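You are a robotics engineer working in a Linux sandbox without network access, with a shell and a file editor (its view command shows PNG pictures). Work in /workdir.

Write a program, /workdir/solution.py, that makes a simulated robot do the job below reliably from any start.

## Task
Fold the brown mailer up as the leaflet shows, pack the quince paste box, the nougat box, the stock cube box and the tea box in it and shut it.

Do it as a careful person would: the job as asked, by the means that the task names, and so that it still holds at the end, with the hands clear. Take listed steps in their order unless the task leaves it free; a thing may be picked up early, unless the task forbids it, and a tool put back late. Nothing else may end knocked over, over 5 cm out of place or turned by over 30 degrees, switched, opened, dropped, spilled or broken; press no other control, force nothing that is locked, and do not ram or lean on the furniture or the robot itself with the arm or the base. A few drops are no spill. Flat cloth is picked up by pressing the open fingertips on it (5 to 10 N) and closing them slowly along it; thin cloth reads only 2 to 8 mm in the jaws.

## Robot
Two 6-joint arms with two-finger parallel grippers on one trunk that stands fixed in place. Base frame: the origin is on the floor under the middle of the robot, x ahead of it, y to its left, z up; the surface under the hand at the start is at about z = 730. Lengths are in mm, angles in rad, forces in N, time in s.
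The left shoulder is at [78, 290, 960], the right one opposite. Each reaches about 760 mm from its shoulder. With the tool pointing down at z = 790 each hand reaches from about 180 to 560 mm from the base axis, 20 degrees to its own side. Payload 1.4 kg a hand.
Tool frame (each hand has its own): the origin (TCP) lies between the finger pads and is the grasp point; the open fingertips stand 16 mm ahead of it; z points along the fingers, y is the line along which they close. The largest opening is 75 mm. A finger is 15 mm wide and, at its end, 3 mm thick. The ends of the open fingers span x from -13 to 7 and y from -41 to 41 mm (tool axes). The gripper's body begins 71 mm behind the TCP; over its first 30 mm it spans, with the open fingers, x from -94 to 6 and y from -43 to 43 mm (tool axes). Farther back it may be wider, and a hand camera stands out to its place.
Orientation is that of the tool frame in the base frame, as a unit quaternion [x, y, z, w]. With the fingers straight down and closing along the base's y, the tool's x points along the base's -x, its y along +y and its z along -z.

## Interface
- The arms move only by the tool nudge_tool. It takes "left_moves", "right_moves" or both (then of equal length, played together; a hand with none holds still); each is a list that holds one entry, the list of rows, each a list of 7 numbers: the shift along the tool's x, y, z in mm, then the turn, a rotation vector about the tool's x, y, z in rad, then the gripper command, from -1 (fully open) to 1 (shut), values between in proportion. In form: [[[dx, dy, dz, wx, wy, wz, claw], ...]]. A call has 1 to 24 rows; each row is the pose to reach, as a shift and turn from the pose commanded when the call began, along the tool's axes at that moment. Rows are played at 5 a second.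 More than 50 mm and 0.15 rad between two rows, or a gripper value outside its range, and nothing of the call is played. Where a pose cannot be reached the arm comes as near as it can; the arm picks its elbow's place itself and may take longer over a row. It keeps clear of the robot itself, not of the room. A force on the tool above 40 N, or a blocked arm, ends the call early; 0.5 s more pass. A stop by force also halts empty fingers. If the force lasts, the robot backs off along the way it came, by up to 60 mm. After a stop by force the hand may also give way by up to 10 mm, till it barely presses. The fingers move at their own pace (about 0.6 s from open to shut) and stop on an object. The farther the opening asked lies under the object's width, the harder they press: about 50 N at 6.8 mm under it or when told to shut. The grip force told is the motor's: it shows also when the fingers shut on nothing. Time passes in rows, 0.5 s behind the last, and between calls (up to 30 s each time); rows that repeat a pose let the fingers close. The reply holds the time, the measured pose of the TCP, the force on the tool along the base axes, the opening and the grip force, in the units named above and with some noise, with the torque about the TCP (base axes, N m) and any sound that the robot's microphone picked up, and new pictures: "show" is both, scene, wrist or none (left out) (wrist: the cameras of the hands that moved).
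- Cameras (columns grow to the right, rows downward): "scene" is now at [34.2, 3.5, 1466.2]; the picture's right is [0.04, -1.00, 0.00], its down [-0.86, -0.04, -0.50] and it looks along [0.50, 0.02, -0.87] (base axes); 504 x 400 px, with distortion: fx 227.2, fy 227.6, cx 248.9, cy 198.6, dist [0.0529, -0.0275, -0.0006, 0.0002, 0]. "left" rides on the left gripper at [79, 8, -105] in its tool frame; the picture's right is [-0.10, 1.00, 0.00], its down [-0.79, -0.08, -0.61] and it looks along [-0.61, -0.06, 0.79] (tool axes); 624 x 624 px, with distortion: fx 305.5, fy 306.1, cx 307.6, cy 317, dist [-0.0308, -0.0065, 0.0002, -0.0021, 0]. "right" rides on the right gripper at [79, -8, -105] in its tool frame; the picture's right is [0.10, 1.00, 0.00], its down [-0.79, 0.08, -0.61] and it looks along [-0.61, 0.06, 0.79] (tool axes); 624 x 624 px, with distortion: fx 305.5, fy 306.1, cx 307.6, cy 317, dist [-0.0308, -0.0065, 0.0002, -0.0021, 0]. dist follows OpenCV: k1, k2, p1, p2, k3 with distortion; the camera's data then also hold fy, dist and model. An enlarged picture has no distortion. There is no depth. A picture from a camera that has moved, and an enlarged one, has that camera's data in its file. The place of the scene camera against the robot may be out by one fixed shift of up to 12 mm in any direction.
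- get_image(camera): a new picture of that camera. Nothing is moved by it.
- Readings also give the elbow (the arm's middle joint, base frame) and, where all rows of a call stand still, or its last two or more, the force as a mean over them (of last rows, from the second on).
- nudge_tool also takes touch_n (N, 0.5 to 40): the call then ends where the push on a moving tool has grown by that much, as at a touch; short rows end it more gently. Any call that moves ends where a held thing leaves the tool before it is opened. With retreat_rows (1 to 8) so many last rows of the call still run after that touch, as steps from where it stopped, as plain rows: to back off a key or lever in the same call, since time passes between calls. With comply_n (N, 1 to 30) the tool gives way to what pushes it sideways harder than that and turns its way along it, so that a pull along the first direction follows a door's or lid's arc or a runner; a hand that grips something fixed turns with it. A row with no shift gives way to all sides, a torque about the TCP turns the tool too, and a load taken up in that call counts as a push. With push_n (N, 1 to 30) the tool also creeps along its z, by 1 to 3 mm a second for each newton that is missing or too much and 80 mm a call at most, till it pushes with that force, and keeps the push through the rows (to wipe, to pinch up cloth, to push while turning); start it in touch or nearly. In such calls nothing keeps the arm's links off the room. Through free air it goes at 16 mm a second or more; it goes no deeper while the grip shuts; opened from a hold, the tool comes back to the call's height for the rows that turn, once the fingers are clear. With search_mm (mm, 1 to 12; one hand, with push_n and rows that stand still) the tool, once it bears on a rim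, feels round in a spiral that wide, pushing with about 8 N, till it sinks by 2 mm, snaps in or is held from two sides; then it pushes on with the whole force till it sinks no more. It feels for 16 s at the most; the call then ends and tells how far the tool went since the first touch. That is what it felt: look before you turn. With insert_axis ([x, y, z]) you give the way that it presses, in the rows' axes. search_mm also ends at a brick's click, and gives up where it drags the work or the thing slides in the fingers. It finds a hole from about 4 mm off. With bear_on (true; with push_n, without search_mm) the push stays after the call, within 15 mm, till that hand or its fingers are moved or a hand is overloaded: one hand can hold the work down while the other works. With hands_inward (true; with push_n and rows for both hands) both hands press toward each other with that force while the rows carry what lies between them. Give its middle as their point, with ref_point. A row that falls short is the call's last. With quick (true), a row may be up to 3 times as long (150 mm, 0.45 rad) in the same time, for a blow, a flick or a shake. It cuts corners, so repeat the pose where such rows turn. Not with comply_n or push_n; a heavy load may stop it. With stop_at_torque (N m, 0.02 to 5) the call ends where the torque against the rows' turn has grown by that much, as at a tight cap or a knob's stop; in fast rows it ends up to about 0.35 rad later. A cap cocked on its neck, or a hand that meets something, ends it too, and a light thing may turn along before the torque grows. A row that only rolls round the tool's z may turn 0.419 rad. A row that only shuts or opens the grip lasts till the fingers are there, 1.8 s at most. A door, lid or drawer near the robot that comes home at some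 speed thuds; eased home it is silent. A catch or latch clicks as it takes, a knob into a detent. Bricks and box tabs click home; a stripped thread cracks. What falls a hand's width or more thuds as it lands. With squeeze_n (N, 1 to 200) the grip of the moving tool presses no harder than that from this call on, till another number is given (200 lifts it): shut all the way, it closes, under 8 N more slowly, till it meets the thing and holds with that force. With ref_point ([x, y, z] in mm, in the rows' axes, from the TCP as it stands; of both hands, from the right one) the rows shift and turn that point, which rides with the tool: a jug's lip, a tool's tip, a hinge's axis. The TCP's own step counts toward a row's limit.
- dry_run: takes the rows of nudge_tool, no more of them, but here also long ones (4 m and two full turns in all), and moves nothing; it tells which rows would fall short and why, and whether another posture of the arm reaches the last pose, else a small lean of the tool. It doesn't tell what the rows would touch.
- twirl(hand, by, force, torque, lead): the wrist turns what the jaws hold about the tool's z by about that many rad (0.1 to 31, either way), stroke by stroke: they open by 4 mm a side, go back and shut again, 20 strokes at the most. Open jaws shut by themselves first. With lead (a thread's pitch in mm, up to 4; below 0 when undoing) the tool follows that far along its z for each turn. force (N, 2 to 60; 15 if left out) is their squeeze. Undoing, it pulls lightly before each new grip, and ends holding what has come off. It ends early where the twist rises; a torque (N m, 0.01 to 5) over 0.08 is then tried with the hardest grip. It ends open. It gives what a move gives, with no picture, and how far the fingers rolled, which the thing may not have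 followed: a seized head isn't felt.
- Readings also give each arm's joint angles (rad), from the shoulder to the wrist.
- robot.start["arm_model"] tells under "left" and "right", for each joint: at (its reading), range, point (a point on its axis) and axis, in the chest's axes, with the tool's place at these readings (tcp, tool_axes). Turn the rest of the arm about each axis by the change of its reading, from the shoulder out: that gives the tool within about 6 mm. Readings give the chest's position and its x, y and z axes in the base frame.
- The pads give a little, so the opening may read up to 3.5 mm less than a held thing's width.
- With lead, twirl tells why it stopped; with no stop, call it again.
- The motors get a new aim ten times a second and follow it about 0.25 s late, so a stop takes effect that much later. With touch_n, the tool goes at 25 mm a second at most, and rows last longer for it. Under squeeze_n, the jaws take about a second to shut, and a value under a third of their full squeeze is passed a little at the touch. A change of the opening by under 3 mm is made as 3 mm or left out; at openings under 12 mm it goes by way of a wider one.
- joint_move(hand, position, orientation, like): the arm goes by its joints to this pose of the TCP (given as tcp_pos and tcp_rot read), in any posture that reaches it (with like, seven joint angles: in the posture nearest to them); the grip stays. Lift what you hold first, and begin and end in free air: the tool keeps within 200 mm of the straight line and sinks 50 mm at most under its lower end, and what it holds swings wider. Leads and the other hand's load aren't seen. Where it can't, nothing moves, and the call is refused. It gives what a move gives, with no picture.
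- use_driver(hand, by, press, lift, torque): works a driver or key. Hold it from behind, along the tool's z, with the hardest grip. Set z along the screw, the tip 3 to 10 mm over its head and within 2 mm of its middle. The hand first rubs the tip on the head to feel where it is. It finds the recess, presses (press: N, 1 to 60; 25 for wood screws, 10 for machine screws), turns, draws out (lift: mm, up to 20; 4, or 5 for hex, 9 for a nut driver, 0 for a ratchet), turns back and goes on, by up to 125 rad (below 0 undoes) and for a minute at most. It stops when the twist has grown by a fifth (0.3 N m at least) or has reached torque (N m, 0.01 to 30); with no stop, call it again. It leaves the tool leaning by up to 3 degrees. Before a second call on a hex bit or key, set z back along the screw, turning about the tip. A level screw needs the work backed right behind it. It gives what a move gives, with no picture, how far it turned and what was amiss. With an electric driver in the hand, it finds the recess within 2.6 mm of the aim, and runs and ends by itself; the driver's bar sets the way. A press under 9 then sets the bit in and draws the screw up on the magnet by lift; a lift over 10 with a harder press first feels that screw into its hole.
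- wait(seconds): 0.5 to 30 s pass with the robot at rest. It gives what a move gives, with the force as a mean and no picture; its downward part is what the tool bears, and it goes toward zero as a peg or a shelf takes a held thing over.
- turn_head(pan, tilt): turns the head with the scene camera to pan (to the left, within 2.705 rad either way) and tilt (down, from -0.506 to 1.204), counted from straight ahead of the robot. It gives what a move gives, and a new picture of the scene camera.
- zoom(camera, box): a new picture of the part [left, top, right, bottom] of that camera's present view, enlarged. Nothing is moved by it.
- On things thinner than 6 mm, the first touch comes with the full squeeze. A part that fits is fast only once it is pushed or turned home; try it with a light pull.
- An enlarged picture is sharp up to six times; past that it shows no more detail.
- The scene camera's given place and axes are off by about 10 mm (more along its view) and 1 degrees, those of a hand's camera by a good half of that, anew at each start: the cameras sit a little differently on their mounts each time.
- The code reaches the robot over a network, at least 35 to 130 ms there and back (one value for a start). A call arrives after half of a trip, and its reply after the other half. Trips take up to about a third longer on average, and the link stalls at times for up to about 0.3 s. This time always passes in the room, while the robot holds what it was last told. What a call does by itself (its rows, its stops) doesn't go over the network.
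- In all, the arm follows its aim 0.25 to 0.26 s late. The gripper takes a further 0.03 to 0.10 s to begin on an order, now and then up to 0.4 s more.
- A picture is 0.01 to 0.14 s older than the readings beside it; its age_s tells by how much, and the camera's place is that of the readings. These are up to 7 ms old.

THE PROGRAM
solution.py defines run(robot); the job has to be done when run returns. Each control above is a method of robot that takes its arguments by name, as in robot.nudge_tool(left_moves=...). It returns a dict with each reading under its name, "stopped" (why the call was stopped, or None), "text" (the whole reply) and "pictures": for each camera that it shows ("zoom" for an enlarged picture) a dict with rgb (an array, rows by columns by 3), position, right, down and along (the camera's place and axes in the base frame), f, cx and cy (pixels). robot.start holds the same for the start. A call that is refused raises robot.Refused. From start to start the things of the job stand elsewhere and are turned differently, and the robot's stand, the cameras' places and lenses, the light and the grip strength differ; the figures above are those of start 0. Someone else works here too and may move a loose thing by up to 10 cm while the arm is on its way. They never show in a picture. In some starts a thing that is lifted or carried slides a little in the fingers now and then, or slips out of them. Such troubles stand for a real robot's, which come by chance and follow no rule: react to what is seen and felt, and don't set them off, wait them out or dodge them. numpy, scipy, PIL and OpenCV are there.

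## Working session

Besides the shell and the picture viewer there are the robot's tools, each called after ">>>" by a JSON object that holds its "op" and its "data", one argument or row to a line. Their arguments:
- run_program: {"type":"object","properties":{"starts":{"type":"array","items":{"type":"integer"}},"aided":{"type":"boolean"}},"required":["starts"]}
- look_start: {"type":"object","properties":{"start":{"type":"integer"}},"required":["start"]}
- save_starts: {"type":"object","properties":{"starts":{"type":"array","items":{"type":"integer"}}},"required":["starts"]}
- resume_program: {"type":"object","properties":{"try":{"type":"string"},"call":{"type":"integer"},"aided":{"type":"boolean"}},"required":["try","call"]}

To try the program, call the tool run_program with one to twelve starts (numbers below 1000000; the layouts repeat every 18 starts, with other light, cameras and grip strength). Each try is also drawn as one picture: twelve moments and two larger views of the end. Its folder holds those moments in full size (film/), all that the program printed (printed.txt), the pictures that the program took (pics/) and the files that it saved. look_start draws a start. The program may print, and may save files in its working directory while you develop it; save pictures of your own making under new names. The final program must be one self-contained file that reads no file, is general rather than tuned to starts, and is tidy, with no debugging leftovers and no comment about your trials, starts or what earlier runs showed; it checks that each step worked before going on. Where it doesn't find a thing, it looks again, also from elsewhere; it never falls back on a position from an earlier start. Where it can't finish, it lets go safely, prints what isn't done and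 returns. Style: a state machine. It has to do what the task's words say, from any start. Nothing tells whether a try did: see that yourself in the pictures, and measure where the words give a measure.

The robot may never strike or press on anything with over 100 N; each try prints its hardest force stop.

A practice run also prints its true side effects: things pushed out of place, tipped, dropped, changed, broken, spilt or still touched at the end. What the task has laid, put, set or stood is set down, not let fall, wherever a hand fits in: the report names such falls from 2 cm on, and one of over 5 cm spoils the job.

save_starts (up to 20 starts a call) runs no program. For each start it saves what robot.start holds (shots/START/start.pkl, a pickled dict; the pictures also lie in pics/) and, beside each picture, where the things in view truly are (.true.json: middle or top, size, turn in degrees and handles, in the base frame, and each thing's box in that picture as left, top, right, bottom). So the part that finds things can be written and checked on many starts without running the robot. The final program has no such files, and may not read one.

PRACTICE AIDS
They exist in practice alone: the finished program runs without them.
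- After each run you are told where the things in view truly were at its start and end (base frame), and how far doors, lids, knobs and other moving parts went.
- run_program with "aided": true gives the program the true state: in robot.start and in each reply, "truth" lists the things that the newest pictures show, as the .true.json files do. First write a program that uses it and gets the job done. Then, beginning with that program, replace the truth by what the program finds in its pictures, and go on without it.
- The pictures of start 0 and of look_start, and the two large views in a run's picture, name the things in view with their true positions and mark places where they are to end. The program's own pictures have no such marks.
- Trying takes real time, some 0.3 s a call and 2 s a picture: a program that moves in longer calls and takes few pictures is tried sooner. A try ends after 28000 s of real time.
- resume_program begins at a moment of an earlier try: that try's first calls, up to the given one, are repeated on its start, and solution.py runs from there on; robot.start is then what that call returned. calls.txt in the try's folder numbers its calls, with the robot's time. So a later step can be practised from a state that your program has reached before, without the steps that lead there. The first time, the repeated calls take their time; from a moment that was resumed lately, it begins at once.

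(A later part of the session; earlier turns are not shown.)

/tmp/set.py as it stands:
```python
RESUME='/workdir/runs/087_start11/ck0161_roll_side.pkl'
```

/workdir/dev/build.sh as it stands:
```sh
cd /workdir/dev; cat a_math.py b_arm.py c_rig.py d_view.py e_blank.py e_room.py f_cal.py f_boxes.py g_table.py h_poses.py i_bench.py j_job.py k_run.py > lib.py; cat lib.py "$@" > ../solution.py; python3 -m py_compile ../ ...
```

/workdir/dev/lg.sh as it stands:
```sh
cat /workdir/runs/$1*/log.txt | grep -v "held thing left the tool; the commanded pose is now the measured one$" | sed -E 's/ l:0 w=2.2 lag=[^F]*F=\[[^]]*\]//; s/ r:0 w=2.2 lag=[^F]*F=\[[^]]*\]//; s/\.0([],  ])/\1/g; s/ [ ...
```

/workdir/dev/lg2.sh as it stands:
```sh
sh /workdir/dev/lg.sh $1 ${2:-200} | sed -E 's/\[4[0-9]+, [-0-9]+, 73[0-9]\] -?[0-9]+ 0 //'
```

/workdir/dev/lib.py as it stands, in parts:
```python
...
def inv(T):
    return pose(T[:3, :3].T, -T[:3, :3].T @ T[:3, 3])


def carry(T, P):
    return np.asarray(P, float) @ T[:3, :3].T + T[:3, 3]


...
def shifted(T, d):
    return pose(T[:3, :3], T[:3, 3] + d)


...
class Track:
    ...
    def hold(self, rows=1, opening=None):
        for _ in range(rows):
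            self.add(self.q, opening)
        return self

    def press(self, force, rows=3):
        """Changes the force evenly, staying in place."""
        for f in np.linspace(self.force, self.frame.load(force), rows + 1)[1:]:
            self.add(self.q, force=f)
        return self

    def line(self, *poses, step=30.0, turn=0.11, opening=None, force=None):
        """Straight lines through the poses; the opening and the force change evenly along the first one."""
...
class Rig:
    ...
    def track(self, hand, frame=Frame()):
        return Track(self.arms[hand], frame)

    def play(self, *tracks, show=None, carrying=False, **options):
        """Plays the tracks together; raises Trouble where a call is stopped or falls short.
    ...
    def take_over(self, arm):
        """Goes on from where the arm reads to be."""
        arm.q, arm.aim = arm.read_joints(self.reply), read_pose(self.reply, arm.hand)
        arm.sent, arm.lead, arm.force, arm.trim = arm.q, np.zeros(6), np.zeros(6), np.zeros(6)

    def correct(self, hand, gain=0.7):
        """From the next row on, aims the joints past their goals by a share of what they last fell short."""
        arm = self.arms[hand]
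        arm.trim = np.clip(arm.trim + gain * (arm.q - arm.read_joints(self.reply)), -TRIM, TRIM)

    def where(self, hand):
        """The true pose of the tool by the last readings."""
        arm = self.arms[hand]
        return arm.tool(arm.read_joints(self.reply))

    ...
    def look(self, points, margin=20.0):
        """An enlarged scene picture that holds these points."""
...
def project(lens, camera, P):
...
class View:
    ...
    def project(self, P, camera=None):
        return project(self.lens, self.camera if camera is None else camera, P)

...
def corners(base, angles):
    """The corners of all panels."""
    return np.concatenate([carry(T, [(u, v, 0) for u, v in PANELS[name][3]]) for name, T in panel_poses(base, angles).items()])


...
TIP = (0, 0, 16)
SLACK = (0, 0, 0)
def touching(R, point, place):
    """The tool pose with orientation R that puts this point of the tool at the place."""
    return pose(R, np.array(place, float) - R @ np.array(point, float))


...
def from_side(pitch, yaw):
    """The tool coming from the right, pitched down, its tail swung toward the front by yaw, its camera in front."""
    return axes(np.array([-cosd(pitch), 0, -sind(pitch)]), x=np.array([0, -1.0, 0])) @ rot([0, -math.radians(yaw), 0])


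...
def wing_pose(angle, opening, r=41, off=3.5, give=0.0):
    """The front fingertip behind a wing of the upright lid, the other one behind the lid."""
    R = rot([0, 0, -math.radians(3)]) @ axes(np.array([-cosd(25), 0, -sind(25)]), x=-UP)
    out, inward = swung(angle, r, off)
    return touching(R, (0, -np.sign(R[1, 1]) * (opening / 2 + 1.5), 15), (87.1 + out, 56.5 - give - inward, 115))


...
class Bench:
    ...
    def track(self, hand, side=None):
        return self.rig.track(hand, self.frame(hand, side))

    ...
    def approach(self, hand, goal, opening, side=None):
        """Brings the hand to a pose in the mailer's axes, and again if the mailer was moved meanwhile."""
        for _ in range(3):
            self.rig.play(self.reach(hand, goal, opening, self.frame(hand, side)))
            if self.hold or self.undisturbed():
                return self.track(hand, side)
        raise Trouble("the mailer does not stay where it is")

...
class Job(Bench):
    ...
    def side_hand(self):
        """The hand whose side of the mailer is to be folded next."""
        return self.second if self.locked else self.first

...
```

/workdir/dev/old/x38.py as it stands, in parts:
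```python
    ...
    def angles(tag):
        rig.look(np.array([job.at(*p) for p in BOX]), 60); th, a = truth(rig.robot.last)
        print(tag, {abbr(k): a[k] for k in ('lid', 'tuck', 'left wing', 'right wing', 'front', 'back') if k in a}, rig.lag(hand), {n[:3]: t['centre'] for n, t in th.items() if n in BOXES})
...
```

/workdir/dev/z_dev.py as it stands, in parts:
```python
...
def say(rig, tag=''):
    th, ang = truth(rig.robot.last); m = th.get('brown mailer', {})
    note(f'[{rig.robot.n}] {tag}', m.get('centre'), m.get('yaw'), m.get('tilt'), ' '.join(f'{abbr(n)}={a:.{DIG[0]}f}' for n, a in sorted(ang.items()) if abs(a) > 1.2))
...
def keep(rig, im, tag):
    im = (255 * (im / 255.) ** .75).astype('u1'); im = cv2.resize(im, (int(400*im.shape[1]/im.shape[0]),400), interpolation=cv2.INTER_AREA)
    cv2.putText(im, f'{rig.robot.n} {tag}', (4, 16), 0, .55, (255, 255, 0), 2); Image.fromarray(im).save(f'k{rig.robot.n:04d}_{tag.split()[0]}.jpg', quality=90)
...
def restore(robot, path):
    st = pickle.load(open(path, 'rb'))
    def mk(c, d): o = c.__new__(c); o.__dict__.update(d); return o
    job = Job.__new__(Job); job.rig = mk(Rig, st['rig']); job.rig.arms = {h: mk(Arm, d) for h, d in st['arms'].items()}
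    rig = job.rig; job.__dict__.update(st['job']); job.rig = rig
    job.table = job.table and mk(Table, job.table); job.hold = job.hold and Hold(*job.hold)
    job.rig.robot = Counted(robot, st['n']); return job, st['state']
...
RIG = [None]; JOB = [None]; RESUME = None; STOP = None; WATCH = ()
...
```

```bash
cd /workdir/dev; cp /tmp/x.py /tmp/x_roll.py; cat > /tmp/x.py <<'E'
def run(robot):
    DIG[0]=1
    job, state = restore(robot, RESUME); RIG[0], JOB[0] = job.rig, job; rig=job.rig; self=job; rig.robot.n=192
    hand = self.side_hand(); rig.reply = robot.start; rig.take_over(rig.arms[hand]); rig.arms[hand].opening = 0
    def tell(tag):
        v = rig.look(corners(job.base, job.angles), 10); say(rig, f'{tag} clicks {rig.clicks} S={rig.reply[hand + "_finger_force"]} tip {carry(inv(job.base) @ rig.where(hand), TIP).round()}'); keep(rig, v.rgb, tag)
    self.angles.update({hand + " outer": 90, hand + " top": 81, hand + " inner": 98, "back": 83, "lid": 0})
    start = wing_pose(0, 0, r=-10, off=35)
    rig.play(self.approach(hand, shifted(start, (110, 0, 25)), 0).line(start, step=15)); tell('behind')
    for off in (24, 21, 18, 15, 12, 9):
        rig.play(self.track(hand).line(wing_pose(0, 0, r=-10, off=off), step=4, force=(0, -1, 0)).hold(1)); tell(f'off{off}')
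    rig.play(self.track(hand).line(start, force=SLACK).line(shifted(start, (110, 0, 25)))); tell('away')
E
sh build.sh z_dev.py /tmp/set.py /tmp/x.py
```

```text
(no output)
```

>>> {"op": "resume_program", "data": {
  "try": "090_start11",
  "call": 192,
  "aided": true
}}

```text
start 11: the program ran to its end; ended at 375 s after 17 calls; force stops 0; side effects: ob box front is still touched; picture: runs/091_start11/film.png
truly, at the start (base frame, mm): brown mailer middle [392.0, 9.0, 731.0], turned -80.0 degrees; quince paste box middle [584.0, 423.0, 739.0], turned 153.0 degrees; brown mailer inside top [396.0, 10.0, 733.0], turned -80.0 degrees; nougat box middle [426.0, -305.0, 739.0], turned -129.0 degrees; stock cube box middle [591.0, 259.0, 739.0], turned -99.0 degrees; tea box middle [580.0, -180.0, 739.0], turned -139.0 degrees; brown mailer left inner wall middle [360.0, 197.0, 731.0], turned to 0.0 degrees (shut 90.0, open 0.0); brown mailer left wall top middle [365.0, 166.0, 731.0], turned to 0.0 degrees (shut 90.0, open 0.0); brown mailer left outer wall middle [370.0, 135.0, 731.0], turned to -0.0 degrees (shut 90.0, open 0.0); brown mailer left front ear middle [289.0, 113.0, 731.0], turned to -0.0 degrees (shut 90.0, open 0.0); brown mailer left back ear middle [454.0, 142.0, 731.0], turned to 0.0 degrees (shut 90.0, open 0.0); brown mailer right front ear middle [330.0, -123.0, 731.0], turned to -0.0 degrees (shut 90.0, open 0.0); brown mailer front wall middle [309.0, -5.0, 731.0], turned to 0.0 degrees (shut 90.0, open 0.0); brown mailer right outer wall middle [414.0, -116.0, 731.0], turned to -0.0 degrees (shut 90.0, open 0.0); brown mailer left lid wing middle [541.0, 145.0, 731.0], turned to 0.0 degrees (shut 90.0,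 open 0.0); brown mailer right wall top middle [419.0, -147.0, 731.0], turned to 0.0 degrees (shut 90.0, open 0.0)
truly, at the end (base frame, mm): brown mailer middle [421.0, 4.0, 731.0], turned -88.0 degrees; quince paste box middle [324.0, 433.0, 739.0], turned -180.0 degrees; brown mailer inside top [425.0, 4.0, 733.0], turned -88.0 degrees; nougat box middle [466.0, -437.0, 739.0], turned -179.0 degrees; stock cube box middle [448.0, 434.0, 739.0], turned 179.0 degrees; tea box middle [326.0, -438.0, 739.0], turned -179.0 degrees; brown mailer left front ear middle [359.0, 122.0, 759.0], turned to 0.0 degrees (shut 90.0, open 0.0); brown mailer front wall middle [363.0, 2.0, 760.0], turned to 86.5 degrees (shut 90.0, open 0.0); brown mailer left outer wall middle [417.0, 131.0, 732.0], turned to 0.6 degrees (shut 90.0, open 0.0); brown mailer right lid wing middle [477.0, -102.0, 844.0], turned to 1.2 degrees (shut 90.0, open 0.0); brown mailer left wall top middle [416.0, 163.0, 732.0], turned to -0.0 degrees (shut 90.0, open 0.0); brown mailer back wall middle [477.0, 6.0, 760.0], turned to 91.2 degrees (shut 90.0, open 0.0); brown mailer left lid wing middle [470.0, 114.0, 844.0], turned to 0.1 degrees (shut 90.0, open 0.0); brown mailer left back ear middle [494.0, 116.0, 759.0], turned to -55.4 degrees (shut 90.0, open 0.0); brown mailer left inner wall middle [415.0, 194.0, 732.0], turned to -0.0 degrees (shut 90.0, open 0.0); brown mailer lid middle [474.0, 6.0, 843.0], turned to 1.2 degrees (shut 90.0, open 0.0)
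truly, parts that move: brown mailer left inner wall turns from 90 (shut) to 0 (open) degrees: 0 at the start, 0 to 0 on the way, -0 at the end; brown mailer left wall top turns from 90 (shut) to 0 (open) degrees: 0 at the start, 0 to 0 on the way, -0 at the end; brown mailer left outer wall turns from 90 (shut) to 0 (open) degrees: -0 at the start, -0 to 0.6 on the way, 0.6 at the end; brown mailer left front ear turns from 90 (shut) to 0 (open) degrees: -0 at the start, -0 to -0 on the way, 0 at the end; brown mailer left back ear turns from 90 (shut) to 0 (open) degrees: 0 at the start, -55.4 to 0 on the way, -55.4 at the end; brown mailer right front ear turns from 90 (shut) to 0 (open) degrees: -0 at the start, -0 to 90.2 on the way, 89.5 at the end; brown mailer front wall turns from 90 (shut) to 0 (open) degrees: 0 at the start, 0 to 88.3 on the way, 86.5 at the end; brown mailer right outer wall turns from 90 (shut) to 0 (open) degrees: -0 at the start, -0 to 90.4 on the way, 89.7 at the end
```

```bash
cd /workdir/dev; sh lg2.sh 091 | tail -34
```

```text
[193]   approach r:22 w=0 lag=[-2  4 10] F=[-1 -5  0]
[194]   run r:8 w=0 lag=[0 5 6] F=[1 4 0]
[195] behind clicks 0 S=40.9 tip [ 77.  98. 120.] back=83.1 front=86.4 Rbe=89.5 Rinner=102.8 Rtop=76.2
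[196]   run r:4 w=0 lag=[1 3 6] F=[2 4 0]
[197] off24 clicks 0 S=40 tip [ 77.  85. 121.] front=86.4 lid=2 Rbe=89.5 Rinner=102.8 Router=89.6 Rtop=76.2 Rwing=3.8
[198]   run r:2 w=0 lag=[0 3 6] F=[1 2 0]
[199] off21 clicks 0 S=41.2 tip [ 77.  83. 121.] front=86.4 lid=2.1 Rbe=89.5 Rinner=102.8 Router=89.6 Rtop=76.2 Rwing=4.3
[200]   run r:2 w=0 lag=[1 4 6] F=[1 5 0]
[201] off18 clicks 0 S=40.8 tip [ 77.  80. 121.] front=86.4 lid=2.3 Rbe=89.5 Rinner=102.8 Router=89.7 Rtop=76.2 Rwing=4.7
[202]   run r:2 w=0 lag=[0 4 6] F=[ 2  3 -1]
[203] off15 clicks 0 S=41.1 tip [ 77.  77. 121.] front=86.5 lid=2.4 Rbe=89.5 Rinner=102.8 Router=89.7 Rtop=76.2 Rwing=4.8
[204]   run r:2 w=0 lag=[0 3 6] F=[3 4 1]
[205] off12 clicks 0 S=40.5 tip [ 77.  73. 120.] front=86.5 lid=2.5 Rbe=89.5 Rinner=102.8 Router=89.7 Rtop=76.2 Rwing=5.1
[206]   run r:2 w=0 lag=[1 3 5] F=[3 2 0]
[207] off9 clicks 0 S=41.2 tip [ 77.  70. 120.] front=86.5 lid=2.9 Rbe=89.5 Rinner=102.6 Router=89.7 Rtop=76.5 Rwing=5.3
[208]   run r:5 w=0 lag=[-1  1  9] F=[-3 -6  0]
[209] away clicks 0 S=41 tip [185.  95. 149.] back=91.2 front=86.5 Lbe=-55.4 Rfe=89.5
```

```bash
cd /workdir/dev; cat > /tmp/x.py <<'E'
def run(robot):
    DIG[0]=1
    job, state = restore(robot, RESUME); RIG[0], JOB[0] = job.rig, job; rig=job.rig; self=job; rig.robot.n=192
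    hand = self.side_hand(); rig.reply = robot.start; rig.take_over(rig.arms[hand]); rig.arms[hand].opening = 0
    def tell(tag):
        v = rig.look(corners(job.base, job.angles), 10); say(rig, f'{tag} clicks {rig.clicks} S={rig.reply[hand + "_finger_force"]} tip {carry(inv(job.base) @ rig.where(hand), TIP).round()}')
    def peek(tag):
        p = rig.robot.get_image(camera='left')['pictures']['left']; cam = rig.where('left') @ rig.arms['left'].lens
        x, y = project(p, cam, carry(job.base, (90, 5, 32))).round().astype(int).tolist()
        Image.fromarray(rig.robot.zoom(camera='left', box=[x - 75, y - 75, x + 75, y + 75])['pictures']['zoom']['rgb']).save(f'z_{tag}.png')
    peek('a')
    def top(w, u=88): return touching(from_side(90, 27), TIP, (u, 0, w))
    rig.play(self.track(hand).line(top(68)).hold(2)); rig.correct(hand, 1); rig.play(self.track(hand).hold(2)); tell('over')
    for F in (4, 10, 18, 26):
        rig.play(self.track(hand).line(top(60), step=3, force=(-0.15 * F, 0.15 * F, -F)).hold(1)); tell(f'top{F}')
        if F == 10: peek('b')
    rig.play(self.track(hand).press(SLACK).line(top(90))); tell('off'); peek('c')
E
sh build.sh z_dev.py /tmp/set.py /tmp/x.py
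```

```text
(no output)
```

>>> {"op": "resume_program", "data": {
  "try": "090_start11",
  "call": 192,
  "aided": true
}}

```text
start 11: the program ran to its end; ended at 369 s after 19 calls; force stops 0; side effects: ob box front is still touched; picture: runs/092_start11/film.png
truly, at the start (base frame, mm): brown mailer middle [392.0, 9.0, 731.0], turned -80.0 degrees; quince paste box middle [584.0, 423.0, 739.0], turned 153.0 degrees; brown mailer inside top [396.0, 10.0, 733.0], turned -80.0 degrees; nougat box middle [426.0, -305.0, 739.0], turned -129.0 degrees; stock cube box middle [591.0, 259.0, 739.0], turned -99.0 degrees; tea box middle [580.0, -180.0, 739.0], turned -139.0 degrees; brown mailer left inner wall middle [360.0, 197.0, 731.0], turned to 0.0 degrees (shut 90.0, open 0.0); brown mailer left wall top middle [365.0, 166.0, 731.0], turned to 0.0 degrees (shut 90.0, open 0.0); brown mailer left outer wall middle [370.0, 135.0, 731.0], turned to -0.0 degrees (shut 90.0, open 0.0); brown mailer left front ear middle [289.0, 113.0, 731.0], turned to -0.0 degrees (shut 90.0, open 0.0); brown mailer left back ear middle [454.0, 142.0, 731.0], turned to 0.0 degrees (shut 90.0, open 0.0); brown mailer right front ear middle [330.0, -123.0, 731.0], turned to -0.0 degrees (shut 90.0, open 0.0); brown mailer front wall middle [309.0, -5.0, 731.0], turned to 0.0 degrees (shut 90.0, open 0.0); brown mailer right outer wall middle [414.0, -116.0, 731.0], turned to -0.0 degrees (shut 90.0, open 0.0); brown mailer left lid wing middle [541.0, 145.0, 731.0], turned to 0.0 degrees (shut 90.0, open 0.0); brown mailer right wall top middle [419.0, -147.0, 731.0], turned to 0.0 degrees (shut 90.0, open 0.0)
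truly, at the end (base frame, mm): brown mailer middle [421.0, 4.0, 732.0], turned -88.0 degrees; quince paste box middle [324.0, 433.0, 739.0], turned -180.0 degrees; brown mailer inside top [425.0, 4.0, 733.0], turned -88.0 degrees; nougat box middle [466.0, -437.0, 739.0], turned -179.0 degrees; tea box middle [326.0, -438.0, 739.0], turned -179.0 degrees; brown mailer right wall top middle [424.0, -91.0, 788.0], turned to 92.6 degrees (shut 90.0, open 0.0); brown mailer left front ear middle [359.0, 122.0, 759.0], turned to 0.0 degrees (shut 90.0, open 0.0); brown mailer front wall middle [363.0, 2.0, 760.0], turned to 86.6 degrees (shut 90.0, open 0.0); brown mailer right outer wall middle [425.0, -94.0, 760.0], turned to 89.5 degrees (shut 90.0, open 0.0); brown mailer right inner wall middle [424.0, -87.0, 760.0], turned to 86.7 degrees (shut 90.0, open 0.0); brown mailer right front ear middle [391.0, -92.0, 760.0], turned to 89.5 degrees (shut 90.0, open 0.0); brown mailer right lid wing middle [487.0, -101.0, 844.0], turned to -1.4 degrees (shut 90.0, open 0.0); brown mailer right back ear middle [457.0, -90.0, 760.0], turned to 89.5 degrees (shut 90.0, open 0.0); brown mailer left outer wall middle [417.0, 131.0, 732.0], turned to 0.6 degrees (shut 90.0, open 0.0); brown mailer left wall top middle [416.0, 163.0, 732.0], turned to -0.0 degrees (shut 90.0, open 0.0); brown mailer lid middle [483.0, 6.0, 843.0], turned to -0.7 degrees (shut 90.0, open 0.0)
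truly, parts that move: brown mailer left inner wall turns from 90 (shut) to 0 (open) degrees: 0 at the start, 0 to 0 on the way, 0 at the end; brown mailer left wall top turns from 90 (shut) to 0 (open) degrees: 0 at the start, 0 to 0 on the way, -0 at the end; brown mailer left outer wall turns from 90 (shut) to 0 (open) degrees: -0 at the start, -0 to 0.6 on the way, 0.6 at the end; brown mailer left front ear turns from 90 (shut) to 0 (open) degrees: -0 at the start, -0 to -0 on the way, 0 at the end; brown mailer left back ear turns from 90 (shut) to 0 (open) degrees: 0 at the start, 0 to 0 on the way, 0 at the end; brown mailer right front ear turns from 90 (shut) to 0 (open) degrees: -0 at the start, -0 to 90.1 on the way, 89.5 at the end; brown mailer front wall turns from 90 (shut) to 0 (open) degrees: 0 at the start, 0 to 86.6 on the way, 86.6 at the end; brown mailer right outer wall turns from 90 (shut) to 0 (open) degrees: -0 at the start, -0 to 90.5 on the way, 89.5 at the end
```

```bash
cd /workdir/dev; sh lg2.sh 092 | tail -34; python3 -c "
from PIL import Image; import numpy as np
I=[np.array(Image.open(f'/workdir/runs/092_start11/z_{t}.png')) for t in 'abc']; Image.fromarray((255*(np.hstack(I)/255.)**.6).astype('u1')).save('/tmp/m.png')"
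```

```text
[195]   run r:3 w=0 lag=[-2  6  7] F=[1 0 0]
[196]   run r:2 w=0 lag=[ 0 -1  0] F=[ 0 -1  1]
[197] over clicks 0 S=40.6 tip [88. -1. 68.] front=86.4 Rbe=89.5 Rfe=89.5 Rinner=102.8 Router=89.6 Rtop=76.2
   <198> heard: click, click
[198]   run r:4 w=0 lag=[ 0 -3  1] F=[ 2 -2  7]
[199] top4 clicks 2 S=40.9 tip [88. -3. 61.] back=83.2 front=86.3 Rbe=89.5 Rfe=89.5 Rinner=98.9 Router=89.6 Rtop=80.3
[200]   run r:2 w=0 lag=[-2 -4  0] F=[ 1 -1 12]
[201] top10 clicks 2 S=41.1 tip [86. -4. 60.] front=86.4 Rbe=90 Rfe=90 Rinner=98.6 Router=90.4 Rtop=80.6
[204]   run r:2 w=0 lag=[-2 -5 -2] F=[ 3 -4 20]
[205] top18 clicks 2 S=41 tip [85. -5. 58.] front=86.4 Rbe=90 Rfe=90.1 Rinner=90.7 Router=90.4 Rtop=89.7
[206]   run r:2 w=0 lag=[-3 -6 -4] F=[ 3 -3 25]
[207] top26 clicks 2 S=40.6 tip [85. -6. 56.] front=86.4 Rbe=90 Rfe=90.1 Rinner=86.6 Router=90.5 Rtop=93.9
[208]   run r:4 w=0 lag=[ 3 -4 -3] F=[-1  1 -2]
[209] off clicks 2 S=40.3 tip [91. -4. 87.] front=86.6 Rbe=89.5 Rfe=89.5 Rinner=86.7 Router=89.5 Rtop=92.6
```

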